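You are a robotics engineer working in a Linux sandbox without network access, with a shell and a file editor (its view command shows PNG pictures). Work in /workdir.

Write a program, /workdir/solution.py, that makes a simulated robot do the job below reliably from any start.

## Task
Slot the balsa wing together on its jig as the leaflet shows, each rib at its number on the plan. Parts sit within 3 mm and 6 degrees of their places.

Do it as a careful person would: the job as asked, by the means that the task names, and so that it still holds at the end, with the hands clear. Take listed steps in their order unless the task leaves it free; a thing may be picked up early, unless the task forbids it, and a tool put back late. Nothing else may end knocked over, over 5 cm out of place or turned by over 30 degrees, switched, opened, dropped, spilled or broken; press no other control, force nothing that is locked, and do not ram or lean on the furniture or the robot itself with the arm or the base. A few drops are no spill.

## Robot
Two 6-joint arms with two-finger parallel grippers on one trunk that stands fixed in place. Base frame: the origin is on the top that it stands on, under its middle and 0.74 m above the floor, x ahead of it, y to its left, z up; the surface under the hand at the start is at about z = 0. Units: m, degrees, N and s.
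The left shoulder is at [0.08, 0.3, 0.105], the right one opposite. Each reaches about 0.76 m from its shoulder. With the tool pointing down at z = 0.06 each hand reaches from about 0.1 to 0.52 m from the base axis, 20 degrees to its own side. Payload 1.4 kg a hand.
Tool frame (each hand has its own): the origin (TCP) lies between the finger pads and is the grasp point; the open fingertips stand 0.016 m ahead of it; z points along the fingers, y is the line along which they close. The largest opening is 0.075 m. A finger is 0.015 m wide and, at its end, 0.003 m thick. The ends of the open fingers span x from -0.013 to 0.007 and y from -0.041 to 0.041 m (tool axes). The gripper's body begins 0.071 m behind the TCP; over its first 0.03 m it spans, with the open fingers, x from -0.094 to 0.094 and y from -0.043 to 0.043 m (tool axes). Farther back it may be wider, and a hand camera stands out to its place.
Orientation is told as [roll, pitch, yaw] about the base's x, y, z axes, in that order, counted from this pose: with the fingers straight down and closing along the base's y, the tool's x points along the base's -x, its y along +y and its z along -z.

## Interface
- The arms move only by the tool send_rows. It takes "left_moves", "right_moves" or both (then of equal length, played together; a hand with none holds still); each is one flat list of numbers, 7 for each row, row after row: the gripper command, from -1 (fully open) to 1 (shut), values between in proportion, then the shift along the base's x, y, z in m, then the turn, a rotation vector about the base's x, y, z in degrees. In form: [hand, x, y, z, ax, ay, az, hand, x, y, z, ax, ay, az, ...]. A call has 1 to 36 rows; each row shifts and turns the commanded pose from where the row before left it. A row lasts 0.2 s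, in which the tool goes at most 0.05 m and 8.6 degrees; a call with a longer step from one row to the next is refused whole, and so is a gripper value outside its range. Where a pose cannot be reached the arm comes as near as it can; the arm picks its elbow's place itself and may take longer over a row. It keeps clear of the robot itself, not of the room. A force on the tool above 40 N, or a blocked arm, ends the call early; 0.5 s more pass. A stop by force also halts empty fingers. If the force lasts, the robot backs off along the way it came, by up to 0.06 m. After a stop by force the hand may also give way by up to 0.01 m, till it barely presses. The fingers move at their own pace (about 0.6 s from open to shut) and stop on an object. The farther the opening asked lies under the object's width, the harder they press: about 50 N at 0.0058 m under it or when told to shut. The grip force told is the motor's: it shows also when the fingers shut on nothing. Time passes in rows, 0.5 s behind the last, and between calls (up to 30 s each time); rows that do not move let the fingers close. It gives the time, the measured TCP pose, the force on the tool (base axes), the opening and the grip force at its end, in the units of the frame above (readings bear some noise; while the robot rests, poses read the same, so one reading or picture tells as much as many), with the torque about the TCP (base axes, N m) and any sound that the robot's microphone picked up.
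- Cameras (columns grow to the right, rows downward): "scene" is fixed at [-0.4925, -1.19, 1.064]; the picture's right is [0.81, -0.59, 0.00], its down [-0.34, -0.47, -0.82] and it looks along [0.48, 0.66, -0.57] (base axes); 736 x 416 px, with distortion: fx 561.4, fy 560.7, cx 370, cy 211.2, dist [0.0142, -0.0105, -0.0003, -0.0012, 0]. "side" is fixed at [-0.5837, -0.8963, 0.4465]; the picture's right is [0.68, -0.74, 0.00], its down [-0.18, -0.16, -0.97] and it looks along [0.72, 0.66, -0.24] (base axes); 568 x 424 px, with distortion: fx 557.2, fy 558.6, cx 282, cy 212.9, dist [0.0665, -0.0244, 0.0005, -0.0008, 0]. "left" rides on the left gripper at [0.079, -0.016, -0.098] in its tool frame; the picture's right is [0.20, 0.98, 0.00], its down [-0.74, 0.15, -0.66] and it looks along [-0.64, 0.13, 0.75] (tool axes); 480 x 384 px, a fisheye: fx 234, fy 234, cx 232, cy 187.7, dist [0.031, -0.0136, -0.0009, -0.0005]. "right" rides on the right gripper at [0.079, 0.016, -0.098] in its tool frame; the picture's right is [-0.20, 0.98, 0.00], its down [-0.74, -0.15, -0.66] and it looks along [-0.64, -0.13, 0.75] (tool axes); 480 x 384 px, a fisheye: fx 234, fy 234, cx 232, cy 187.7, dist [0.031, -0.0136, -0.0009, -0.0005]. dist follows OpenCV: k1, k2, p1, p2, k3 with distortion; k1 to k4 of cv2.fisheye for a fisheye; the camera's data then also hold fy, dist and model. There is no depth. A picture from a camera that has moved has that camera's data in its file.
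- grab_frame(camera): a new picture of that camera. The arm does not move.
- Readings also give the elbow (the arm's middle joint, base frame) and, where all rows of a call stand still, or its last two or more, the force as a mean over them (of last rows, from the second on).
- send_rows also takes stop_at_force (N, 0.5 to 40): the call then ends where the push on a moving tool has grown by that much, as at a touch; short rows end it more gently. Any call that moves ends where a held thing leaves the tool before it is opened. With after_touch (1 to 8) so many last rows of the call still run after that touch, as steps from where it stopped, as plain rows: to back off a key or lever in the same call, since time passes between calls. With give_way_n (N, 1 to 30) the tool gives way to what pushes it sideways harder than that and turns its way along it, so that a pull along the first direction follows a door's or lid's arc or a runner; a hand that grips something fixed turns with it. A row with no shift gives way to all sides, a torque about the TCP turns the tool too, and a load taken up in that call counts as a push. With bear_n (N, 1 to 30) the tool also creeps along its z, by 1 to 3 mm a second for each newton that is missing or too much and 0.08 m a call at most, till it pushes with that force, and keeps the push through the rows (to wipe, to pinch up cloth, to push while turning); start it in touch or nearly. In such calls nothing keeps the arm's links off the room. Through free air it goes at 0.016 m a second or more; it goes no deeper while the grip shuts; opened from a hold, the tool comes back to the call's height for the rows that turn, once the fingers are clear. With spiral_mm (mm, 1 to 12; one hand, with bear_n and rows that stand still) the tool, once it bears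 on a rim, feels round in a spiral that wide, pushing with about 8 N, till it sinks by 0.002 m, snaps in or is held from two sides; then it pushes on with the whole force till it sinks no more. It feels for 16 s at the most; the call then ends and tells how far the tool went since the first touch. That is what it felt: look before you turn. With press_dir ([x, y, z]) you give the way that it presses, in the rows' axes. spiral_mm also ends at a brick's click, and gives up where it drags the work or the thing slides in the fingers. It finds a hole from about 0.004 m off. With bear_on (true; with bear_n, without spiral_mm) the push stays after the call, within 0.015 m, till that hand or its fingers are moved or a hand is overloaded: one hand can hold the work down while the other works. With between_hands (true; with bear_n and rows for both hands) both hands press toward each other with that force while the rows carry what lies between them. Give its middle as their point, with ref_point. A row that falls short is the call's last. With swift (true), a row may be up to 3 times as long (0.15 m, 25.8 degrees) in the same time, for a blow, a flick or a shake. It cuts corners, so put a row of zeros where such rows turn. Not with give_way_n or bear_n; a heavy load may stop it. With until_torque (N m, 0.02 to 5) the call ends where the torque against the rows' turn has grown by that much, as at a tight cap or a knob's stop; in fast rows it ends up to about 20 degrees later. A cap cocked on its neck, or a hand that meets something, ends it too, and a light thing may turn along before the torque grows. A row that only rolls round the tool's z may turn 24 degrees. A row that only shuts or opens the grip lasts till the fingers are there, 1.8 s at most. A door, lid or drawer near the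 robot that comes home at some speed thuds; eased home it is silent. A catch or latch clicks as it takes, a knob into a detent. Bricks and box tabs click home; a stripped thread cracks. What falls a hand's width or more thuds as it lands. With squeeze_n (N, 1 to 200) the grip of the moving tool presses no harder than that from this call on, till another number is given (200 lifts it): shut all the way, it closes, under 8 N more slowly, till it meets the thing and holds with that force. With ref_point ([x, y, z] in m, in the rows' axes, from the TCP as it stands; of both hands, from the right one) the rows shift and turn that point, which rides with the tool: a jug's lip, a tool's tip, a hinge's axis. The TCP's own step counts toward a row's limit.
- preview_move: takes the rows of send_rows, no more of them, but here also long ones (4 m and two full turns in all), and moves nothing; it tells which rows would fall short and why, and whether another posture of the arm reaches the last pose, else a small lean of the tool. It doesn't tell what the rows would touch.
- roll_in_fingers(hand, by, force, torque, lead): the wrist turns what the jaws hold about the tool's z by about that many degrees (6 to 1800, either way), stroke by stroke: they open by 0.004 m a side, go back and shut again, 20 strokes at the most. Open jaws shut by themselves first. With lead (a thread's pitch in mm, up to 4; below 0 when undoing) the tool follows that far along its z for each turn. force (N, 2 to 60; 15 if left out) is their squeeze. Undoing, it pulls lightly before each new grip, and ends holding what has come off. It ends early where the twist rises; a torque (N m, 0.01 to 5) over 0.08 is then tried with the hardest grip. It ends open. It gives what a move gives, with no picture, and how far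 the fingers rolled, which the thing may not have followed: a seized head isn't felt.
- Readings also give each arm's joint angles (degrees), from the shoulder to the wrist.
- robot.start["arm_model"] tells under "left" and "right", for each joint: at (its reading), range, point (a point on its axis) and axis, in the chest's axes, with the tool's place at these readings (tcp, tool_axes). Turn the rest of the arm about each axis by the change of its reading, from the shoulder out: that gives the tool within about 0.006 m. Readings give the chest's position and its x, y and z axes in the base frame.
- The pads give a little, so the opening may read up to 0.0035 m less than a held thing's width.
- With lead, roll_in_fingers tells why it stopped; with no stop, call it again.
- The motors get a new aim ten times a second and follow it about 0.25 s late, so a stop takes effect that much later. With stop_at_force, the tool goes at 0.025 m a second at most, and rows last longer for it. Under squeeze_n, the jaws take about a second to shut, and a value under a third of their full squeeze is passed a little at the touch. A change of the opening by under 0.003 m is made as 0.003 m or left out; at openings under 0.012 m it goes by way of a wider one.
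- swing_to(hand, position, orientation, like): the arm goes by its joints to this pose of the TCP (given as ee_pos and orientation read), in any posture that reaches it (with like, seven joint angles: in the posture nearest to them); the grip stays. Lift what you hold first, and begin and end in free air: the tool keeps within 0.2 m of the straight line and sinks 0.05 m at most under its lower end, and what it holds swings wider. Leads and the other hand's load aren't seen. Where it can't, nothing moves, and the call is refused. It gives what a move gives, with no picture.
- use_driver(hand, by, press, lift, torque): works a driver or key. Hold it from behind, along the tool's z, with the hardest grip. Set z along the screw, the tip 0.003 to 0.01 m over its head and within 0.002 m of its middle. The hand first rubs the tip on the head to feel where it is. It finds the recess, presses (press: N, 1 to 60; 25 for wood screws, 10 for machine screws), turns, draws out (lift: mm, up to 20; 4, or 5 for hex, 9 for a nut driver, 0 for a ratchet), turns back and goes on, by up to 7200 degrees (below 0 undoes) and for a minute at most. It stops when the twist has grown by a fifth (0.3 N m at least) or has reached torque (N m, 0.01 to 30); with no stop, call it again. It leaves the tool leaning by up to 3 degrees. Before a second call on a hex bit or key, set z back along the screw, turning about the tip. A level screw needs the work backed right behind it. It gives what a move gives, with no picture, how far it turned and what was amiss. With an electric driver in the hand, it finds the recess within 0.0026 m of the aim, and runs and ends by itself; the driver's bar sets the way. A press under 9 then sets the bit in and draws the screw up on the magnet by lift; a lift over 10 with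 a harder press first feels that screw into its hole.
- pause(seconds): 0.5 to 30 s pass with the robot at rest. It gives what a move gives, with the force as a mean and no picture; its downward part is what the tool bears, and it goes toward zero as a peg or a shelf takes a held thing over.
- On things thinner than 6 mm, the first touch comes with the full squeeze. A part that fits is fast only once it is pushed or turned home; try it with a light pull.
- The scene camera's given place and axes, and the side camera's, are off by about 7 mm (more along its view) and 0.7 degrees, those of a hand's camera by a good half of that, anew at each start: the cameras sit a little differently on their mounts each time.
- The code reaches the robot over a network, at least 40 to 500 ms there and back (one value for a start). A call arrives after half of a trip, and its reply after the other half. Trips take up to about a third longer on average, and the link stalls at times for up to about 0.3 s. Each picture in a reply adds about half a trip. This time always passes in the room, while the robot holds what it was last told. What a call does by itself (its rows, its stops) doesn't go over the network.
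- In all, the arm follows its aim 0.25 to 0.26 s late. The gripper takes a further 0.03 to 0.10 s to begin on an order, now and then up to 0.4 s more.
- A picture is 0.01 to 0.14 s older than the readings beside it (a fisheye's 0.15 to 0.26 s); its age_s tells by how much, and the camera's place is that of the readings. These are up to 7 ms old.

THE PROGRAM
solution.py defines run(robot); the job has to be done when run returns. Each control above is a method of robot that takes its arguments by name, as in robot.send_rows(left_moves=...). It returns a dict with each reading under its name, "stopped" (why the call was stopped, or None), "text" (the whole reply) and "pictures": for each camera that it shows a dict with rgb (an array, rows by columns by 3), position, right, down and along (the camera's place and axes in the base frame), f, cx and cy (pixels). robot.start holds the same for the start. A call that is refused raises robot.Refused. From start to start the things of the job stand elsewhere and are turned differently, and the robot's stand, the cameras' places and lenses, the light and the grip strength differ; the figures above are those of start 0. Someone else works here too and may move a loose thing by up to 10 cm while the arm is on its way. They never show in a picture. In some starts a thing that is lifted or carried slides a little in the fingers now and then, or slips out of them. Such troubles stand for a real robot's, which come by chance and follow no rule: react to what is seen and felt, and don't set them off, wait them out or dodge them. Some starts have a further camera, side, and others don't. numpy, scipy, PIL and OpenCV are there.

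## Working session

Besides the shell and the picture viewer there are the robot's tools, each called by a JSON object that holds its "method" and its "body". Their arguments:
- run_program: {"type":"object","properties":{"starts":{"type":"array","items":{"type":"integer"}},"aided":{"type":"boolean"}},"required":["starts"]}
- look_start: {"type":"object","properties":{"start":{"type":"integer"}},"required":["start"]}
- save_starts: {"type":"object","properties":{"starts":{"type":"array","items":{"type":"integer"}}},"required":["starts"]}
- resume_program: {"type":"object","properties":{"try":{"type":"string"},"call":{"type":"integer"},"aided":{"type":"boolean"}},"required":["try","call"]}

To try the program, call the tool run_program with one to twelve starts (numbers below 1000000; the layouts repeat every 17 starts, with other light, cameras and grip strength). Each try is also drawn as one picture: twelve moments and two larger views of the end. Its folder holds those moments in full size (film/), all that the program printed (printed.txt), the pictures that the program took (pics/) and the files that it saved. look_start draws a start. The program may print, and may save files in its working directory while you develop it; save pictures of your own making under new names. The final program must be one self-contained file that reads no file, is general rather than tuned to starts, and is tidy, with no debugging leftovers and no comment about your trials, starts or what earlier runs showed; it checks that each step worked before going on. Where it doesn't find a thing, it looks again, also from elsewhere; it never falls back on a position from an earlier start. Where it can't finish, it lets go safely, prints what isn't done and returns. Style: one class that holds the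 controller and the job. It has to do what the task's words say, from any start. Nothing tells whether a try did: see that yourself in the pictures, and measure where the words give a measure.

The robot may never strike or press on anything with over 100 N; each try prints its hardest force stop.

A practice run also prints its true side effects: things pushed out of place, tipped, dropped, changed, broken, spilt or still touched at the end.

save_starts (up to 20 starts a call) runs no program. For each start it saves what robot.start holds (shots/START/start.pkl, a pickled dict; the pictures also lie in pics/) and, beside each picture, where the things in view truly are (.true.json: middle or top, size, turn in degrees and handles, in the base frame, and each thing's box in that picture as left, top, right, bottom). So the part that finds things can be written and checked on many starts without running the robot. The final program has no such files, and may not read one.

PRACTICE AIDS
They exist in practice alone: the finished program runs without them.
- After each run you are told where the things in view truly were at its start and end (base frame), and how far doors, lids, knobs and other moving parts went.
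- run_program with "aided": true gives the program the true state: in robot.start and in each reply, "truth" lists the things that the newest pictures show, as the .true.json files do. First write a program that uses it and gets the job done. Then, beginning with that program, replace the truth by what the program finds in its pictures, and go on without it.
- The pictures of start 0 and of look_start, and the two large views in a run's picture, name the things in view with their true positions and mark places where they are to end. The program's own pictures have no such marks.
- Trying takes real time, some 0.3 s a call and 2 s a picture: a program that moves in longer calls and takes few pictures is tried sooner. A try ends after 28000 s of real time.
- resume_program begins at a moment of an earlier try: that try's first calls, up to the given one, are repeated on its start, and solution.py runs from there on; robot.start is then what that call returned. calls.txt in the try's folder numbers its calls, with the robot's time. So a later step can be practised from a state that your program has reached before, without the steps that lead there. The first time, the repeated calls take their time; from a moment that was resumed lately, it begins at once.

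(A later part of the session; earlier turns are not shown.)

```bash
cd /workdir && sed -n 480,705p src/d_builder.py
```

```text
        chart = self.chart(views, self.height_at(bed, grid.places) + part.shape.middle[2], part)
        if all_over:
            guesses += [shift(z=np.percentile(self.height_at(bed, apply(frame, part.shape.corners)), 70)) @ frame
                        for frame in likely_places([(part.shape, np.eye(4))], *chart, grid, [0], 5)]
        trials = [trial for frame in likely for trial in self.try_part(views, name, frame, rough=False)]
        for frame, angle in product(guesses, np.linspace(-90, 90, 9) if all_over and likely and name != "dowel" else [0]):
            trials += self.try_part(views, name, frame @ rolled(part.shape, angle))
        trials = [trial for trial in trials if not self.buried(apply(trial.frame, part.spine), heights)]
        if trials:
            best = max(trials, key=lambda trial: trial.score)
            self.believe(name, None, best.frame, part_doubt(part, (1.5, 1, 1), (1, 0.7, 0.7)))
        return bool(trials)

    def find(self, name, views=()):
        """Seek a part in the views at hand and then all over the table, and make sure of it by a look of its own."""
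        for attempt in range(5):
            if views and self.spot(name, views):
                if self.spot(name, [self.look(self.inspect(name, afresh=attempt > 1)), *views]):
                    return
            views = [view for hand in HANDS for view in self.sweep(hand, attempt)]
        raise LookupError(f"the {name} isn't to be seen")

    def survey(self):
        views = []
        for hand in HANDS:
            self.calibrate(hand)
            views += self.sweep(hand)
        for rack in reversed(RACKS):
            views += self.find_rack(rack, views)
        for name in reversed(ORDER):
            if name not in self.things:
                self.find(name, views)
                x, y, _ = apply(self.where(name, "jig"), self.shapes[name].corners).T
                self.far_limit = max(self.far_limit, *(x + 0.02) * (abs(y) < LEAFLET_REACH - 0.05))

    # ---- choosing a grip

    def clashes(self, tools, gap, heights):
        """How deep (mm) the gripper would dig into what stands on the table at each of these poses."""
        hull = np.vstack([shape.samples["point"][::2] + [0, side * gap / 2, 0] for side, shape in self.fingers.items()])
        hull = np.vstack([hull[hull[:, 2] > -15 * MM], GRIPPER_BODY])
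        points = hull @ np.swapaxes(tools[..., :3, :3], -1, -2) + tools[..., None, :3, 3]
        return (self.height_at(heights, points) - points[..., 2]).max(-1).clip(0) / MM

    def stance(self, name, tool=DOWN):
        """The stance of a part, upright or on a side, whose top faces a hand in this pose."""
        part, up = self.parts[name], -tool[:3, 2] @ self.where(name)[:3, :3]
        return max([part, *part.sides], key=lambda stance: stance.on_floor[2, :3] @ up + 0.2 * (stance is part))

    def tightness(self, stance, tools, heights, openings):
        """The cost of each opening (the first axis) round a part: what the fingers meet as they shut, and how narrow it is.

        A wide part is tipped over by a finger that comes down on its edge, so it needs a wide opening the most.
        """
        clashes = np.maximum.accumulate([self.clashes(tools, stance.width + opening, heights) for opening in openings])
        return (clashes.T + (openings[-1] - openings) / MM * (1 if stance.wide else 0.2)).T

    def gap_for(self, name, tool, openings):
        stance, heights = self.stance(name, tool), cv2.dilate(self.obstacles(name), None, iterations=2)
        return stance.width + openings[self.tightness(stance, tool, heights, openings).argmin()]

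    def grip_costs(self, stance, frames, heights, openings):
        """The cost of each hand and grip (the last two axes) for a part at each of these poses."""
        tools = (np.array(frames)[:, None] @ stance.grips).reshape(-1, 4, 4)
        high = tools.copy()
        high[:, 2, 3] += np.repeat([HEADROOM - apply(frame, stance.shape.corners)[:, 2].min() for frame in frames],
                                   len(stance.grips)).clip(0)
        clashes = self.tightness(stance, tools, heights, openings).min(0)
        costs = np.array([self.effort(hand, tools) + self.effort(hand, high) + clashes for hand in HANDS])
        return np.swapaxes(costs.reshape(2, len(frames), -1), 0, 1) + stance.costs / 2

    def rests(self, name, heights):
        """Free places that bear a part level: on the jig's board, beside it and on the empty rib rack."""
        shape, found = self.shapes[name], []
        near, firm = cv2.dilate(heights, np.ones((21, 21), np.uint8)), cv2.erode(heights, np.ones((5, 5), np.uint8))
        places = [self.where("jig") @ shift(x * MM, y * MM) for x in (-33, 20, 70, 168, -92) for y in range(-120, 121, 40)]
        if not self.carried_by("rib rack"):
            places += [self.where("rib rack") @ shift(20 * MM, y * MM) for y in (-82, -16, 16, 82)]
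        feet = np.array([arm.chain.points[0, :2] for arm in self.arms.values()])
        for place, yaw in product([place for place in places if norm(feet - place[:2, 3]).min() > 0.17], range(0, 360, 30)):
            frame = place @ turn(yaw=yaw) @ shift(*-shape.middle[:2])
            points = apply(frame, shape.samples["point"])
            frame[2, 3] = self.height_at(near, points).max()
            borne = (shape.samples["point"] - shape.middle)[self.height_at(firm, points) > frame[2, 3] - MM]
            stance = np.minimum(borne.max(0, initial=0), -borne.min(0, initial=0)) / np.ptp(shape.corners, axis=0)
            if stance[:2].min() > 0.2 and points[:, 0].min() > NEAR_LIMIT:
                found.append(frame)
        return found

    def plan(self, name, failures):
        """A hand and a grip for a part, and where to set it down if no grip takes it to its seat in one go.

        A wide part that is to be set down first may be fetched with the fingers leaning across it, or by its rim.
        """
        part, heights = self.parts[name], self.obstacles(name)
        fetches = np.array(list(product((0, -9, 9, -18, 18), (0, 3))) if part.wide else [(0, 0)])
        offsets = np.array([shift(z=rise * MM) @ about_middle(part.shape, turn(roll=lean)) for lean, rise in fetches])
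        here = self.grip_costs(part, self.where(name) @ offsets, cv2.dilate(heights, None, iterations=2), OPENINGS)
        here += (abs(fetches) @ [0.15, 0.4])[:, None, None] + failures * self.random.random(here.shape)
        there = self.grip_costs(part, [self.where("jig") @ part.seat @ part.way[-1]], heights, np.array([-2 * MM]))[0]
        costs, rest = here[:1] + there, None
        rests = self.rests(name, heights) if costs.min() > DETOUR else []
        if rests:
            between, onward = self.grip_costs(part, rests, heights, OPENINGS[-1:]), there
            for _ in range(2):
                by_rest = between + (between + onward).min((1, 2), keepdims=True) + DETOUR
                onward = np.minimum(there, by_rest.min(0) + DETOUR)
            totals = (here.min(0) + by_rest).min((1, 2))
            if totals.min() < costs.min():
                costs, rest = here + between[totals.argmin()], rests[totals.argmin()]
        if costs.min() > 40:
            raise LookupError(f"no grip reaches the {name}")
        fetch, hand, grip = np.unravel_index(costs.argmin(), costs.shape)
        self.say('plan', name, HANDS[hand], 'grip', grip, 'fetch', fetches[fetch], round(costs.min(), 1), 'direct', round((here[0] + there).min(), 1), None if rest is None else (rest[:3, 3] * 1e3, round(np.arctan2(rest[1, 0], rest[0, 0]) / DEG)))
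        return HANDS[hand], offsets[fetch] @ part.grips[grip], rest

    # ---- handling a part

    def watch(self, hand, name):
        """Look, and make sure of a part; it may have slid in the fingers or been moved."""
        part, held = self.parts[name], self.things[name].parent == hand
        change = part_doubt(part, *(SLIDE if held else SHOVE)) + part_doubt(part, (0, 0, 0), (part.width / (12 * MM), 0, 0))
        self.loosen(name, change / 25)
        view = self.look(hand)
        for share in (1, 9, 0):
            if self.shows(view, name, min(share, 1) * change):
                return view
            self.loosen(name, share * change)
            self.track(self.track(view))
        self.lose(name, f"the {name} isn't where it was")

    def steer(self, hand, name, aim, tolerance):
        """Settle, look and correct till the fingertips, and the line that they pinch, lie close to aim().

        Where they touch down a little early, they stay that much higher.
        """
        arm, line, rise = self.arms[hand], np.array([[-0.07, 0, FINGERTIP], [0.07, 0, FINGERTIP]]), np.eye(4)
        for gain in (0.8, 0.6, 0.5, 0.4, 0.4):
            tool = rise @ aim()
            if self.spare(hand, tool)[0] < 1.5:
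                raise RuntimeError(f"the {hand} arm doesn't reach where the {name} needs it")
            self.settle(hand, tool)
            if self.bearing(hand) > 4.5:
                rise = shift(z=base_step(aim(), self.where(hand))[2] + 0.5 * MM)
            else:
                arm.trim += gain * (base_step(self.read_tool(hand), arm.command) - arm.trim).clip(-TRIM_STEP, TRIM_STEP)
            if rise[2, 3] > 5 * MM:
                raise RuntimeError(f"the {hand} hand has come down on something")
            self.watch(hand, name)
            self.say('   steer', mmdeg(base_step(tool, self.where(hand))), 'aim', mmdeg(base_step(tool, aim())), 'trim', mmdeg(arm.trim), self.bearing(hand))
            if norm(apply(tool, line) - apply(aim(), line)).max() > 25 * MM:
                raise RuntimeError(f"the {name} has moved")
            miss = norm((apply(self.where(hand), line) - apply(rise @ aim(), line)) * [1, 1, 0.6]).max()
            if miss < tolerance:
                break
        if miss > 2.5 * tolerance:
            raise RuntimeError(f"the {hand} hand doesn't get to where the {name} needs it")

    def holds(self, hand, name):
        """Whether the fingers have stopped at a part's width."""
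        width, gap = self.stance(name, self.where(hand)).width, self.reading[f"{hand}_finger_gap"]
        return self.arms[hand].gap == 0 and abs(gap - width) < 1.8 * MM + 0.1 * width

    def pinch(self, hand, name):
        """Shut the fingers gently on a part between them, which squares it to them."""
        arm, stance, frame = self.arms[hand], self.stance(name, self.where(hand)), self.where(name, hand)
        for arm.gap in (stance.width + 1.5 * MM, 0):
            self.send(hand, [], rest=4, squeeze_n=SQUEEZE)
        self.say('   gap', self.reading[hand + '_finger_gap'] / MM)
        if not self.holds(hand, name):
            self.lose(name, f"the fingers haven't got the {name}")
        across = frame[:3, abs(frame[1, :3]).argmax()]
        twist = np.cross(across, [0, np.sign(across[1]), 0]) * [0.5 if stance.wide else 1, 1, 1]
        frame = moved(shift(z=FINGERTIP), np.r_[0, 0, 0, twist]) @ shift(z=-FINGERTIP) @ frame
        frame[1, 3] = -frame[1, 2] * stance.shape.middle[2]
        tilts = 0.5 + abs(twist[0]) / DEG / 2, 0.3, 0.3
        self.believe(name, hand, frame, part_doubt(self.parts[name], (0.7, 0.3, 0.5), tilts))

    def grasp(self, hand, name, grip):
        """Steer the fingers round a part, with a halt just above it where room is scarce, and shut them."""
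        def aim(height=0):
            return shift(z=height) @ self.where(name) @ grip

        self.arms[hand].gap = self.gap_for(name, aim(), OPENINGS)
        self.travel(hand, aim())
        self.steer(hand, name, lambda: self.raised(hand, aim()), 5 * MM)
        if self.arms[hand].gap < self.stance(name, aim()).width + OPENINGS[-1]:
            self.steer(hand, name, lambda: aim(13 * MM), 1.6 * MM)
        self.steer(hand, name, aim, 1.6 * MM)
        self.pinch(hand, name)

    def lift(self, hand, name):
        tool = self.where(hand)
        self.send(hand, self.commands_for(hand, [shift(z=z * MM) @ tool for z in range(2, 22, 3)], 0.5), rest=0)
        self.move(hand, self.raised(hand, tool), speed=0.5, rest=0)
        if not self.holds(hand, name):
            raise RuntimeError(f"the {name} has left the fingers")

    def follow(self, hand, name, descent, level, wiggle=0):
        """Go to a level on a held part's way and learn from the sideways lag. Gives the height and the lag."""
        reach, rows = self.parts[name].length / 2, 32 if wiggle else 6
        tools = np.array(descent.way[::-1]) @ inverse(self.things[name].frame)
        steps = base_step(np.broadcast_to(tools[0], tools.shape), tools)

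        def on_way(height):
            step = np.array([np.interp(height, steps[:, 2], column) for column in steps.T])
            return np.r_[step[:2], height, step[3:]] + descent.probe

        phases = np.linspace(0, np.pi, rows)[:, None]
        sways = wiggle * (2 * np.sin(phases)).clip(0, 1) * np.sin(phases * [10, 8, 0, 0, 0, 6]) * [1, 1, 0, 0, 0, 1.5 / reach]
        path = [moved(tools[0], on_way(height) + descent.lean + sway)
                for height, sway in zip(np.interp(range(rows), [-1, 2], [descent.level, level]), sways)]
        self.send(hand, self.commands_for(hand, path, (np.arange(rows)[::-1] / 4).clip(0, 0.6)), rest=0)
        step = base_step(tools[0], self.where(hand))
        lag = on_way(max(level, step[2] - MM)) - step
        descent.level, descent.lean = level, (descent.lean + 0.5 * lag).clip(-LEAN, LEAN)
        self.say('     down', round(level / MM, 1), mmdeg(step), 'lean', mmdeg(descent.lean)[[0, 1, 5]], 'W' * bool(wiggle), self.bearing(hand))
        return step[2], norm(lag[:2]) + abs(lag[5]) * reach

    def sink(self, hand, name, descent, height):
        """Let a held part down a little at a time till it bears on something. Gives the height at which it does."""
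        stalls = 0
        while stalls < (1 if height < MM else 2 if self.bearing(hand) > 3.5 else 4) and height > -3 * MM:
            earlier = height
            height = self.follow(hand, name, descent, height - (3.3 + 1.5 * stalls) * MM)[0]
            stalls = stalls + 1 if earlier - height < 0.6 * MM or self.bearing(hand) > 7 else 0
```

```bash
cd /workdir && cat src/b_shapes.py; sed -n 1,170p src/a_geometry.py
```

```text
# ------------------------------------------------------------------ shapes

COLOURS = dict(mat=(0.50, 0.50, 0.50), paper=(1.0, 1.0, 1.0), board=(0.45, 0.30, 0.20),
               blue=(0.27, 0.46, 0.72), steel=(0.68, 0.68, 0.66), rack=(0.30, 0.30, 0.31),
               balsa=(1.05, 0.90, 0.62), ply=(0.98, 0.74, 0.48), beech=(0.95, 0.72, 0.45),
               walnut=(0.60, 0.39, 0.28), cedar=(0.86, 0.49, 0.33), finger=(0.26, 0.26, 0.26))
BOARD = 12
REAR = 46
SWEEP = 0.1125
STATIONS = range(160, -161, -40)
POSTS = (140, -100)
PINS = [(94.85 + SWEEP * y, y) for y in (100, -140)]
FINGERTIP = 16 * MM


def ring(u, v, radius, count):
    return [(u + radius * np.cos(a), v + radius * np.sin(a)) for a in np.arange(count) * 2 * np.pi / count]


def notch(at, half, rim, floor, chamfer=1.5):
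    """A chamfered notch of an outline; half is negative where the outline runs backward."""
    wide, knee = half + np.sign(half) * chamfer, rim + np.sign(floor - rim) * chamfer
    return [(at - wide, rim), (at - half, knee), (at - half, floor),
            (at + half, floor), (at + half, knee), (at + wide, rim)]


def loft(colour, *pairs):
    """A solid between two loops; further pairs of loops are holes through it."""
    return Record(colour=colour, sides=colour, pairs=pairs)


def prism(colour, axis, span, *loops):
    return loft(colour, *[[np.insert(np.array(loop, float), axis, end, 1) for end in span] for loop in loops])


def box(colour, x, y, z):
    return prism(colour, 2, z, [(x[0], y[0]), (x[1], y[0]), (x[1], y[1]), (x[0], y[1])])


def make_shape(solids, lines=()):
    """Faces, edges and sample points of solids. Lines (start, end, half spacing) are printed on the first one."""
    loops, colours, edges = [], [], []
    for solid in solids:
        cap, hull = len(loops), ConvexHull(np.vstack(solid.pairs[0])).equations
        for hole, pair in enumerate(solid.pairs):
            low, high = np.array(pair, float) * MM
            if (np.cross(low, np.roll(low, -1, 0)).sum(0) @ (high - low).mean(0) > 0) == bool(hole):
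                low, high = low[::-1], high[::-1]
            if not hole:
                loops += [low[::-1], high]
                colours += [COLOURS[solid.colour]] * 2
            first = len(loops)
            for i in range(len(low)):
                loops.append(np.array([low[i - 1], low[i], high[i], high[i - 1]]))
                recess = -(hull @ [*loops[-1].mean(0) / MM, 1]).max()
                colours.append(np.multiply(COLOURS[solid.sides], max(1 - 0.11 * recess, 0.55)))
                edges += [(low[i - 1], low[i], (cap, first + i), 0), (high[i - 1], high[i], (cap + 1, first + i), 0),
                          (low[i], high[i], (first + i, first + (i + 1) % len(low)), 0)]
    edges += [(np.array(a) * MM, np.array(b) * MM, (1, 1), half * MM) for a, b, half in lines]
    starts, ends, faces, halves = map(np.array, zip(*edges))
    normals = np.array([unit(np.cross(p - p[0], np.roll(p, -1, 0) - p[0]).sum(0)) for p in loops])
    runs, lengths, printed = ends - starts, norm(ends - starts), faces[:, 0] == faces[:, 1]
    red, green, blue = np.log(colours[0])
    shape = Record(loops=loops, normals=normals, centres=np.array([p.mean(0) for p in loops]), corners=starts,
                   middle=(starts.min(0) + starts.max(0)) / 2, colours=np.array(colours),
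                   hue=(red - green) / max(red - blue, 0.1))

    counts = np.ceil(lengths / (6 * MM)).astype(int) * ~printed
    edge, index = spread(counts)
    share = ((index[:, None] + [0, 1]) / counts[edge, None])[..., None]
    shape.pieces, shape.piece_faces = starts[edge, None] * (1 - share) + ends[edge, None] * share, faces[edge]

    counts = np.ceil(lengths / np.where(lengths > 30 * MM, 4 * MM, 2 * MM) - 0.3).astype(int).clip(1)
    edge, index = spread(counts)
    along = runs[edge] / (counts[edge, None] + 0.4)
    shape.sample_faces = faces[edge]
    shape.sharp = ((normals[faces[:, 0]] * normals[faces[:, 1]]).sum(1) < 0.85)[edge]
    shape.samples = dict(point=starts[edge] + along * (index[:, None] + 0.7), along=along, printed=printed[edge],
                         across=np.cross(unit(along), [0, 0, 1]) * halves[edge, None],
                         stretch=edge * 20 + index // 10)
    return shape


def jig_shape():
    board = box("paper", (-59.75, 135.35), (-211.5, 191.7), (0, BOARD))
    board.sides = "board"
    solids = [board, box("blue", (-37.9, 61.9), (168.7, 179.8), (BOARD, BOARD + 22)),
              box("blue", (2, 27.9), (-202.9, -194.8), (BOARD, BOARD + 5.9))]
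    for y, (x, gap) in product(POSTS, ((0, 2.8), (REAR, 2.3))):
        post = ((gap, 0), (9, 0), (9, 8.1), (gap + 1.5, 8.1), (gap, 6.6))
        solids.append(box("steel", (x - gap, x + gap), (y - 1.5, y + 1.5), (BOARD, BOARD + 3.5)))
        solids += [prism("blue", 1, (y - 5, y + 5), [(x + side * u, BOARD + v) for u, v in post]) for side in (-1, 1)]
    for pin in PINS:
        rings = [[(*p, BOARD + z) for p in ring(*pin, radius, 12)] for z, radius in ((0, 2.5), (9, 2.5), (11, 1.5))]
        solids += [loft("steel", rings[:2]), loft("steel", rings[1:])]
    lines = [((-37, y, BOARD), (86 + SWEEP * y, y, BOARD), 1.55) for y in STATIONS[:-1]]
    lines += [((x, 167, BOARD), (x, -160, BOARD), half) for x, half in ((0, 2.55), (REAR, 2.05), (-31.28, 4.05))]
    lines += [((x + 160 * SWEEP, 160, BOARD), (x - 160 * SWEEP, -160, BOARD), 0) for x in (81.84, 104.02)]
    return make_shape(solids, lines)


def rib_rack_shape():
    ends = [-149] + [33 * slot + side for slot in range(-4, 5) for side in (-1.9, 1.9)] + [149]
    rails = [box("blue", (x - 4.7, x + 4.7), y, (6, 13.5)) for x in (-20, 60) for y in zip(ends[::2], ends[1::2])]
    return make_shape([box("rack", (-38, 71.5), (-148.5, 148.5), (0, 6))] + rails)


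def stick_rack_shape():
    solids = [box("rack", (74, 94), (-97.2, 87.2), (0, 3.6))]
    for y in (95, -105):
        solids.append(box("rack", (-13.8, 182), (y - 7.8, y + 7.8), (0, 12)))
        for (x, gap), side in product(((0, 3), (32, 2.5), (64, 4.5), (98, 3.5)), (-1, 1)):
            solids.append(box("blue", (x + side * gap, x + side * (gap + 5.6)), (y - 5.8, y + 5.8), (12, 15.6)))
    return make_shape(solids)


def spar_shape(colour, width, height, floor):
    outline = [(-175, 0)] + [p for y in sorted(POSTS) for p in notch(y, 1.8, 0, 4)] + [(168, 0), (168, height)]
    outline += [p for y in STATIONS for p in notch(y, -1.75, height, floor)] + [(-175, height)]
    return make_shape([prism(colour, 0, (-width / 2, width / 2), outline)])


def trailing_edge_shape():
    outline = [(104, -162), (104, 168), (81.85, 168)]
    for y in STATIONS:
        outline += [(81.85, y + 2.2), (87.75, y + 2.2), (87.75, max(y - 2.2, -161.9)), (81.85, y - 2.2)]
    outline = [(x + SWEEP * y, y) for x, y in outline[:-1]]
    flat = inverse(TRAILING_EDGE)[:2]
    loops = [np.array(loop) @ flat[:, :2].T + flat[:, 3] / MM for loop in [outline] + [ring(*p, 2.8, 8) for p in PINS]]
    return make_shape([prism("balsa", 2, (0, 7.1), *loops)])


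def rib_tail(number):
    return 109.5 - 4.5 * number


def rib_shape(number):
    tail = rib_tail(number)
    outline = [(-38, 4.5), (-35, 0)] + notch(0, 2.8, 0, 7.2) + notch(REAR, 2.4, 0, 5.8) + [(tail, 0)]
    outline += [(tail * share, z) for share, z in ((1, 7), (0.8, 12.2), (0.6, 16.7), (0.4, 20.5), (0.2, 23.2))]
    outline += notch(0, -3.35, 24, 16.3, 1.7)
    outline += [(-12, 22.7), (-20, 19.7), (-26.9, 15), (-26.9, 3.3), (-35.5, 3.3), (-35.5, 8), (-38, 8)]
    return make_shape([prism("ply", 1, (-1.5, 1.5), outline, ring(-14.7, 9.9, 3.3, 8), ring(33.9, 9.9, 3.3, 8))])


def tip_shape():
    outline = [(-36.5, 15)]
    for x, half in ((0, 3), (REAR, 2.5)):
        outline += [(x - half, 15), (x - half, 1.9), (x + half, 1.9), (x + half, 15)]
    outline += [(85, 15), (83.5, 10.5), (78, -0.3), (60.1, -10.2), (36.8, -15.2), (12.4, -16.2), (-9.9, -13.3),
                (-24.9, -6.4), (-34.7, 4.6)]
    return make_shape([prism("balsa", 2, (0, 16), outline)])


def finger_shape(side):
    """One finger in the tool's axes, with the gripper shut."""
    stations = ((16, -5.9, -0.1, 2.92), (-11.1, -29.3, 0.63, 7.72), (-53.3, -68.7, 3.73, 25.4), (-61, -90, 3.73, 25.4))
    loops = [[(x, side * y, z) for x, y in ((6.5, inner), (6.5, outer), (far, outer), (far, inner))]
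             for z, far, inner, outer in stations]
    return make_shape([loft("finger", pair) for pair in zip(loops, loops[1:])])


TRAILING_EDGE = shift(93 * MM) @ turn(yaw=-np.arctan(SWEEP) / DEG)
STICKS = ("main spar", "rear spar", "trailing edge", "dowel", "top spar")
RIBS = tuple(f"rib {number}" for number in range(1, 10))
ORDER = STICKS[:3] + RIBS + ("tip block",) + STICKS[3:]
RIB_SLOTS = [shift(0, 33 * MM * slot, 6 * MM) for slot in range(-4, 5)]
STICK_BERTHS = [shift(x * MM, y * MM, 12 * MM) for x, y in ((0, 0), (32, 0), (150.4, -5.1), (64, -8), (98, -8))]
RACKS = {"stick rack": dict(zip(STICKS, STICK_BERTHS)), "rib rack": dict(zip(RIBS, RIB_SLOTS))}


def about_middle(shape, change):
    return shift(*shape.middle) @ change @ shift(*-shape.middle)


def rolled(shape, angle):
    """A shape's pose on the floor when it has rolled by an angle about its length."""
    frame = about_middle(shape, spin(np.ptp(shape.corners, axis=0).argmax(), angle))
    return shift(z=-apply(frame, shape.corners)[:, 2].min()) @ frame


def make_stance(shape, angle, width, holds):
    """How a part is pinched across its width when it has rolled by an angle.

    Each hold (best first) is a place along the part and the fingertips' height above the floor.
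    """
    size, frame, grips, costs = np.ptp(shape.corners, axis=0), rolled(shape, angle), [], []
    for (place, height), flip, pitch in product(holds, (0, 180), range(-40, 41, 10)):
        tip = np.eye(3)[size.argmax()] * place + [0, 0, height + 8 * abs(np.sin(pitch * DEG)) * (width > 3)]
        grips.append(pose(tip * MM) @ turn(0, pitch, flip - 90 * size.argmax()) @ DOWN @ shift(3 * MM, 0, -FINGERTIP))
        costs.append(25 * ((place - holds[0][0]) * MM / size.max()) ** 2 + (pitch / 20) ** 2)
    return Record(shape=shape, on_floor=frame, width=width * MM, wide=width > 25, grips=inverse(frame) @ np.array(grips),
                  costs=np.array(costs))


def make_part(shape, seat, width, holds, way, plain=False):
    """A part, upright, with its seat on the jig, the way into it and its stances on either side.

    The way lists its poses in the seat's axes, beginning in free air. A plain stick goes in either way round, and only
    the root stop tells its place lengthwise.
    """
    size, upright = np.ptp(shape.corners, axis=0), make_stance(shape, 0, width, holds)
    along, side_height = int(size.argmax()), max(0.5, width / 2 - 2)
    side_holds = [(place, side_height) for place in ((-20, 20, -60, 60) if along else (-18,))]
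    return Record(**vars(upright), seat=shift(z=BOARD * MM) @ seat, length=size.max(), along=along, across=1 - along,
                  spine=shape.middle + np.outer(np.linspace(-0.5, 0.5, 21), np.eye(3)[along] * size), way=way, plain=plain,
                  sides=[make_stance(shape, angle, size[2] / MM, side_holds) for angle in (-90, 90)])


def make_parts():
    def way(*places):
        return [shift(0, y * MM, z * MM) for y, z in places]

    def bays(height):
        return [(y, height) for y in (-20, 20, -60, 60)]

    dowel = make_shape([prism("beech", 1, (-162, 168), ring(0, 4, 3.97, 16))])
    top_spar = make_shape([box("cedar", (-2.95, 2.95), (-162, 168), (0, 8))])
    past_stop = way((-5, 16), (1, 11), (0.8, 3), (0, 0))
    heel_first = [frame @ shift(0.5 * MM, -16.2 * MM) @ turn(roll=17) @ shift(y=16.2 * MM)
                  for frame in way((-0.5, 17), (0.6, 7), (1.2, 0))]
    nose_first = [shift(z=z * MM) @ turn(pitch=pitch) for z, pitch in ((19, -1.5), (4, -1.5), (0, 0))]
    root_first = [shift(x * MM, y * MM, z * MM) @ turn(roll=roll)
                  for x, y, z, roll in ((-0.7, -4, 24, -3), (-0.7, -4, 18, -3), (-0.7, 4, 13, -3), (0, 3, 0, 0))]
    parts = {
        "main spar": make_part(spar_shape("walnut", 5, 14.1, 7.1), shift(), 5, bays(4), past_stop),
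        "rear spar": make_part(spar_shape("balsa", 4, 11.1, 5.5), shift(REAR * MM), 4, bays(3), past_stop),
        "trailing edge": make_part(trailing_edge_shape(), TRAILING_EDGE, 22, bays(1.8), way((0, 16), (0, 0))),
        "tip block": make_part(tip_shape(), shift(y=-178 * MM), 31, [(21, 9.5)], heel_first),
        "dowel": make_part(dowel, shift(-31.25 * MM, 0, 3.3 * MM), 8, bays(0), root_first, plain=True),
        "top spar": make_part(top_spar, shift(z=16.3 * MM), 6, bays(1), way((-4, 14), (-3.5, 0)), plain=True)}
    for number, (name, y) in enumerate(zip(RIBS, STATIONS), 1):
        holds = [(21, 10), (rib_tail(number) - 30, 6)]
        parts[name] = make_part(rib_shape(number), shift(y=y * MM), 3, holds[:1 + (number == 1)], nose_first)
    return parts


def part_doubt(part, millimetres, degrees):
    """Like doubt, about a part's middle, with the axes named in this order: along the part, across it, up."""
    order, middle = [part.along, part.across, 2], adjoint(shift(*part.shape.middle))
    return middle @ doubt(np.array(millimetres)[order], np.array(degrees)[order]) @ middle.T


"""Slots the balsa wing together on its jig.

The hand cameras' pictures are compared with drawings of the jig, the racks and
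the parts. One Kalman filter turns these fits into the places of all things and
the errors of the arms. Each part is picked, steered over its place by sight,
lowered, let go and checked before the next one is begun.

Lengths are in metres, except in the shapes' outlines and where marked with MM.
"""
from functools import reduce
from itertools import product
from types import SimpleNamespace as Record

import cv2
import numpy as np
from scipy.optimize import linear_sum_assignment
from scipy.spatial import ConvexHull
from scipy.spatial.transform import Rotation

MM = 1e-3
DEG = np.pi / 180
HANDS = ("left", "right")
DOWN = np.diag([-1.0, 1.0, -1.0, 1.0])


# ---------------------------------------------------------------- geometry

def norm(vectors):
    return np.linalg.norm(vectors, axis=-1)


def unit(vectors):
    return vectors / (norm(vectors)[..., None] + 1e-15)


def skew(v):
    return np.array([[0, -v[2], v[1]], [v[2], 0, -v[0]], [-v[1], v[0], 0]])


def pose(place=(0, 0, 0), axes=np.eye(3)):
    frame = np.eye(4)
    frame[:3, :3], frame[:3, 3] = axes, place
    return frame


def pose_from_axes(place, axes):
    u, _, v = np.linalg.svd(np.transpose(axes))
    return pose(place, u @ v)


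def shift(x=0.0, y=0.0, z=0.0):
    return pose((x, y, z))


def turn(roll=0.0, pitch=0.0, yaw=0.0):
    return pose(axes=Rotation.from_euler("xyz", [roll, pitch, yaw], degrees=True).as_matrix())


def spin(axis, angle):
    return turn(*np.eye(3)[axis] * angle)


def levelled(frame):
    return shift(*frame[:3, 3]) @ turn(yaw=np.arctan2(frame[1, 0], frame[0, 0]) / DEG)


def inverse(frame):
    return pose(-frame[:3, :3].T @ frame[:3, 3], frame[:3, :3].T)


def apply(frame, points):
    return np.asarray(points) @ frame[:3, :3].T + frame[:3, 3]


def nudged(frame, step):
    """The frame after a shift and a rotation vector in its own axes."""
    return frame @ pose(step[:3], Rotation.from_rotvec(step[3:]).as_matrix())


def own_step(old, new):
    """The step, in its own axes, that takes one frame to another."""
    change = inverse(old) @ new
    return np.r_[change[:3, 3], Rotation.from_matrix(change[:3, :3]).as_rotvec()]


def moved(frame, step):
    """The frame after a shift and a rotation vector in its parent's axes."""
    return pose(frame[:3, 3] + step[:3], Rotation.from_rotvec(step[3:]).as_matrix() @ frame[:3, :3])


def base_step(old, new):
    """The steps, in the parent's axes, that take frames to others."""
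    change = Rotation.from_matrix(new[..., :3, :3] @ np.swapaxes(old[..., :3, :3], -1, -2))
    return np.concatenate([new[..., :3, 3] - old[..., :3, 3], change.as_rotvec()], -1)


def adjoint(frame):
    axes = frame[:3, :3]
    return np.block([[axes, skew(frame[:3, 3]) @ axes], [np.zeros((3, 3)), axes]])


def doubt(millimetres, degrees):
    """The covariance of a pose from its spreads along and about its axes."""
    return np.diag(np.r_[np.ones(3) * millimetres * MM, np.ones(3) * degrees * DEG] ** 2)


def spread(counts):
    """For runs of these lengths: each element's run and its index within it."""
    run = np.repeat(np.arange(len(counts)), counts)
    return run, np.arange(len(run)) - np.repeat(np.cumsum(counts) - counts, counts)


# -------------------------------------------------------------- kinematics

def make_chain(start, hand):
    model = start["arm_model"][hand]
    chest = pose_from_axes(start["chest position"], start["chest axes"])
    real = norm(model["axis"]) > 0.5
    return Record(home=np.radians(model["at"])[real], limits=np.radians(model["range"])[real].T,
                  points=apply(chest, model["point"])[real],
                  axes=unit(np.array(model["axis"])[real] @ chest[:3, :3].T),
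                  tool=chest @ pose_from_axes(model["tcp"], model["tool_axes"]))


def forward(chain, joints):
    """Tool poses and their Jacobians (base axes) for one or many sets of joint angles."""
    frame = np.broadcast_to(np.eye(4), joints.shape[:-1] + (4, 4))
    points, axes = [], []
    for point, axis, angle in zip(chain.points, chain.axes, (joints - chain.home).T):
        points.append(frame[..., :3, :3] @ point + frame[..., :3, 3])
        axes.append(frame[..., :3, :3] @ axis)
        screw = np.zeros((4, 4))
        screw[:3, :3], screw[:3, 3] = skew(axis), skew(point) @ axis
        angle = np.asarray(angle)[..., None, None]
        frame = frame @ (np.eye(4) + np.sin(angle) * screw + (1 - np.cos(angle)) * (screw @ screw))
    frame = frame @ chain.tool
    points, axes = np.stack(points, -1), np.stack(axes, -1)
    return frame, np.concatenate([np.cross(axes, frame[..., :3, 3:] - points, axis=-2), axes], -2)


def backward(chain, tools):
    """Joint angles for one or many tool poses, and whether they get there; they may lie a little past the limits."""
    joints = np.broadcast_to(chain.home, tools.shape[:-2] + (6,)).copy()
    weight, excess = np.repeat([1, 0.2], 3), np.array([10, 10, 0, 10, 0, 10]) * DEG
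    away = tools[..., :3, 3] - chain.points[0]
    joints[..., 0] = np.arctan2(away[..., 1], away[..., 0]) * chain.axes[0, 2]
    frames, slopes = forward(chain, joints)
    joints[..., 5] += (base_step(frames, tools)[..., 3:] * slopes[..., 3:, 5]).sum(-1)
    for _ in range(25):
        frames, slopes = forward(chain, joints)
        miss = base_step(frames, tools) * weight
        if abs(miss).max() < 1e-6:
            break
        slopes = np.swapaxes(slopes, -1, -2) * weight
        step = np.linalg.solve(slopes @ np.swapaxes(slopes, -1, -2) + 1e-5 * np.eye(6), slopes @ miss[..., None])
        step = step[..., 0] / np.maximum(1, abs(step).max(-2) / 0.4)
        joints = np.clip(joints + step, chain.limits[0] - excess, chain.limits[1] + excess)
    return joints, norm(miss) < 1e-4


def rows_for(steps, speed):
    """How many rows each of these steps takes."""
    return np.maximum(norm(steps[:, :3]) / 0.035, norm(steps[:, 3:]) / (7 * DEG)) / speed


def within_reach(chain, tools):
    """These poses, or the nearest that keep every joint off its limits."""
    return forward(chain, backward(chain, tools)[0].clip(chain.limits[0] + 2 * DEG, chain.limits[1] - 2 * DEG))[0]
```

```bash
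cd /workdir && cat dev/stub.py dev/debug.py tools/ed.py; ls tools; cat tools/t18.py
```

```text
import sys; sys.path.insert(0,'/workdir/dev')
from debug import *
def run(robot): go(robot)
"""Development wrapper: logs, snapshots, truth comparison."""
import os; os.environ['OMP_NUM_THREADS']='1'; os.environ['OPENBLAS_NUM_THREADS']='1'
import sys,pickle,copy,time,traceback,glob
import numpy as np, cv2
cv2.setNumThreads(1)
try:
    from threadpoolctl import threadpool_limits; threadpool_limits(1)
except Exception: pass
import wing
from wing import *
np.set_printoptions(precision=2,suppress=True,linewidth=220,legacy='1.25')
STATIC=('robot','parts','shapes','fingers','fine_grid','coarse_grid','out','hull','troubles')
import __main__
if not hasattr(__main__,'Refused'): __main__.Refused=ValueError
def mmdeg(s): return np.asarray(s)/np.repeat([MM,DEG],3)
class Tap:
    def __init__(s,r): s.r=r; s.start=r.start; s.Refused=r.Refused; s.n=0; s.truth={}; s.f=open('log.pkl','wb'); s.note('start',{},r.start)
    def note(s,k,a,r):
        for t in r.get('truth') or []: s.truth[t['name']]=t
        r=dict(r)
        if k!='start' and r.get('pictures'): r['pictures']={c:{**p,'rgb':None} for c,p in r['pictures'].items()}
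        s.dump(dict(kind=k,n=s.n,args=a,r=r))
    def dump(s,e): pickle.dump(e,s.f); s.f.flush()
    def __getattr__(s,k):
        def f(**a):
            s.n+=1; r=getattr(s.r,k)(**a); s.note(k,a,r); return r
        return f
def snapshot(b):
    d={k:v for k,v in b.__dict__.items() if k not in STATIC and k not in('arms','views')}
    d['reading']={k:v for k,v in d['reading'].items() if k!='pictures'}
    d['arms']={h:{k:v for k,v in a.__dict__.items() if k!='lens'} for h,a in b.arms.items()}
    d['blur']={h:getattr(a.lens,'blur',None) for h,a in b.arms.items()}
    return copy.deepcopy(d)
def restore(b,d):
    d=copy.deepcopy(d)
    for h,a in d.pop('arms').items(): b.arms[h].__dict__.update(a)
    for h,x in d.pop('blur').items():
        if x: b.arms[h].lens.blur=x
    b.__dict__.update(d)
def entries(run,start='*'):
    d=glob.glob(f'/workdir/runs/{run:03d}_start{start}')[0]; out=[]
    with open(d+'/log.pkl','rb') as f:
        while True:
            try: e=pickle.load(f)
            except Exception: break
            e['dir']=d; out.append(e)
    files=sorted((f for f in glob.glob(d+'/pics/*.png') if not os.path.basename(f).startswith('000_')),key=lambda f:int(os.path.basename(f).split('_')[0]))
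    g=[e for e in out if e['kind']=='grab_frame']
    for e,f in zip(g,files[len(files)-len(g):] if len(files)>=len(g) else files): e['file']=f
    return out
def withpic(e):
    r=dict(e['r'])
    if e['kind']=='grab_frame':
        c=e['args']['camera']; r['pictures']={c:{**r['pictures'][c],'rgb':cv2.imread(e['file'])[...,::-1].copy()}}
    return r
class Replay:
    Refused=ValueError
    def __init__(s,run,start='*'): s.E=entries(run,start); s.start=s.E[0]['r']; s.calls={e['n']:e for e in s.E if e['kind'] not in('start','snap')}; s.snaps={e['n']:e['d'] for e in s.E if e['kind']=='snap'}; s.n=0; s.truth={}
    def dump(s,e): pass
    def __getattr__(s,k):
        def f(**a):
            s.n+=1
            if s.n not in s.calls or s.calls[s.n]['kind']!=k: raise EOFError(f'replay diverged at {s.n} {k}')
            r=withpic(s.calls[s.n])
            for t in r.get('truth') or []: s.truth[t['name']]=t
            return r
        return f
NUM='one two three four five six seven eight nine'.split()
TRUE={'main spar':'main spar','rear spar':'rear spar','trailing edge':'trailing edge strip','dowel':'leading edge dowel','top spar':'top spar','tip block':'wing tip block',**{f'rib {i+1}':f'number {n} rib' for i,n in enumerate(NUM)}}
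def short(n): return ''.join(w[:2] for w in n.split())
class Dbg(WingBuilder):
    out=None
    def say(s,*a): print(f'[{s.robot.n}]',*a,file=s.out or sys.stdout,flush=True)
    def measure(s,v,name,*a,**k):
        f=super().measure(v,name,*a,**k); v.__dict__.setdefault('fits',{})[name]=f; return f
    def snap(s,hand):
        v=super().snap(hand); v.fits={}; return v
    def look(s,hand,*a,**k):
        s.robot.dump(dict(kind='snap',n=s.robot.n,d=snapshot(s)))
        v=super().look(hand,*a,**k)
        s.say('  look',hand[0],' '.join(f"{short(n)}:{f.match*100:.0f}/{f.size:.0f}"+(f"s{f.surprise:.0f}" if f.surprise>3 else '')+('' if f.good else '!') for n,f in v.fits.items() if f))
        return v
    def vs_truth(s,name):
        t=s.robot.truth.get(TRUE[name])
        if not t or name not in s.things: return None
        c=s.shapes[name].corners; return (apply(s.where(name),(c.min(0)+c.max(0))/2)-t['centre'])/MM
    def truly(s,name):
        t=s.robot.truth.get(TRUE[name])
        if not t: return None
        c=apply(s.parts[name].seat,s.shapes[name].corners); y=-0.0105+0.1*(s.where('jig')[1,3]>0.04)
        return (np.array(t['centre'])-(c.min(0)+c.max(0))/2-[0.271,y,0])/MM,t['yaw'],t['tilt'],t['foot_top_z']
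def overlay(b,v,rgb,k=2,trial=()):
    d=b.sketch(v,trial); L=cv2.resize(d.labels.astype(np.float32),None,fx=k/2,fy=k/2,interpolation=cv2.INTER_NEAREST)
    im=cv2.resize(np.ascontiguousarray(rgb[:v.lens.rows]),None,fx=k,fy=k,interpolation=cv2.INTER_CUBIC)
    for n in d.placed:
        m=edge_marks(v,d,n,v.lens.inside if n in b.fingers else v.clear)
        if not m: continue
        T=d.placed[n][1]; off,q,_=edge_candidates(v,m,T,2); h=(q/(1+(off/.7)**2)**2).max(1)
        for p,x in zip(in_picture(v.lens,m,T)[0],h): cv2.circle(im,tuple(int(a) for a in((p+.5)*k-.5)*16),7*k,(0,255,0) if x>.5 else (255,255,0) if x>.15 else (255,0,0),-1,cv2.LINE_AA,4)
    return np.ascontiguousarray(im[::-1,::-1])
def go(robot,job=None,resume=None,cls=Dbg):
    t=time.process_time(); w=time.time()
    if resume:
        old=Replay(*resume[:2]); now=robot.start
        class P:
            start=old.start; Refused=robot.Refused
            def __getattr__(s,k): return getattr(robot,k)
        b=cls(Tap(P())); restore(b,old.snaps[resume[2]]); b.robot.n=resume[2]
    else: b=cls(Tap(robot))
    b.out=open('dbg.txt','w')
    try: (job or cls.run)(b)
    except Exception as e: print("EXC",repr(e)); traceback.print_exc(file=b.out)
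    b.robot.dump(dict(kind='snap',n=b.robot.n,d=snapshot(b)))
    print('calls',b.robot.n,'sim',b.reading['time_s'],'cpu',round(time.process_time()-t),'wall',round(time.time()-w)); b.out.close()
def at(run,start,n,R=None):
    """The builder just before the look that is call n, and that look."""
    R=R or Replay(run,start); b=Dbg(R); restore(b,R.snaps[n-1]); R.n=n-1; e=R.calls[n]; h=e['args']['camera']
    return b,h,withpic(e)['pictures'][h]['rgb']
import re
def sub(path,old,new,count=1):
    s=open(path).read(); assert s.count(old)>=1,('missing',old[:70]); assert count!=1 or s.count(old)==1,('multiple',old[:70])
    open(path,'w').write(s.replace(old,new))
def defn(path,name,new):
    """Replace a function or method (empty text deletes it)."""
    s=open(path).read(); m=re.search(r'^( *)def '+name+r'\(',s,re.M); assert m,name
    ind=len(m.group(1)); e=re.search(r'\n\n+(?= {0,%d}\S)'%ind,s[m.start():]); end=m.start()+e.start() if e else len(s.rstrip())
    if not new.strip(): s=s[:m.start()]+s[m.start()+e.end():]
    else: s=s[:m.start()]+new.strip('\n')+s[end:]
    open(path,'w').write(s)
A,B,C,D=['/workdir/src/'+n for n in('a_geometry.py','b_shapes.py','c_vision.py','d_builder.py')]
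ba.py
dl.sh
dn.py
ed.py
ev.py
fitfinger.py
fitjig.py
fitrib.py
fitstick.py
lg.py
mo.sh
mont.py
ov.py
pm.py
pr.py
prep.py
rect.py
rw.py
show.py
sw.py
t1.py
t10.py
t11.py
t12.py
t13.py
t14.py
t15.py
t16.py
t17.py
t18.py
t19.py
t2.py
t20.py
t21.py
t22.py
t23.py
t24.py
t25.py
t3.py
t4.py
t5.py
t6.py
t7.py
t8.py
t9.py
tb.py
# dry run of the handling code with an ideal robot and no vision
import sys,re; sys.path[:0]=['/workdir/dev','/workdir/tools']
from debug import *
run,st,n=int(sys.argv[1]),sys.argv[2],int(sys.argv[3])
R=Replay(run,st); b,h,_=at(0,0,n,R); b.out=open('/tmp/o.txt','w')
for nm in ('tip block','main spar'):
    x,y,_=apply(b.where(nm,'jig'),b.shapes[nm].corners).T; b.far_limit=max(b.far_limit,*(x+.02)*(abs(y)<.19))
print('far',round(b.far_limit,3))
class Fake:
    Refused=ValueError; n=0; truth={}; rows=0
    def __init__(s): s.cmd={h:b.arms[h].command.copy() for h in HANDS}; s.r=dict(b.reading); s.r['text']=''; s.far=0
    def dump(s,e): pass
    def send_rows(s,**a):
        s.n+=1
        for h in HANDS:
            for r in np.array(a.get(h+'_moves',[])).reshape(-1,7):
                assert norm(r[1:4])<=.05 and norm(r[4:])<=8.6 and abs(r[0])<=1,r
                s.cmd[h]=moved(s.cmd[h],r[1:]*np.repeat([1,DEG],3)); s.rows+=1
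                T=b.where(None,'jig')@b.where(h+' foot')@forward(b.arms[h].chain,backward(b.arms[h].chain,s.cmd[h])[0]+b.arms[h].offset)[0]
                P=apply(T,np.vstack([GRIPPER_BODY,[0,0,.016]]+[apply(b.things[n].frame,b.shapes[n].corners) for n in b.carried_by(h)])); P=P[abs(P[:,1])<.22]
                if len(P): s.far=max(s.far,(P[:,0]-P[:,2]/2).max())
                s.r[h+'_finger_gap']=(1-r[0])/2*.075 if r[0]<1 else b.parts[s.name].width-.0005
            s.r[h+'_ee_pos']=s.cmd[h][:3,3]; s.r[h+'_orientation']=Rotation.from_matrix((s.cmd[h]@DOWN)[:3,:3]).as_euler('xyz',degrees=True); s.r[h+'_contact_force']=[0,0,0]
        return dict(s.r)
b.robot=F=Fake(); b.watch=lambda *a:None; b.troubles=(RuntimeError,); b.sink=lambda h,n,d,z:b.follow(h,n,d,0)[0]; b.lower0=b.lower
for name in ORDER:
    F.name=name; F.far=0; t=time.process_time(); n0,r0=F.n,F.rows
    b.fit(name); print(short(name),F.n-n0,F.rows-r0,round(F.far*1e3),end='; ')
b.out.close(); os.system("echo; grep -E 'plan (ma|ti)|TROU' /tmp/o.txt")
```

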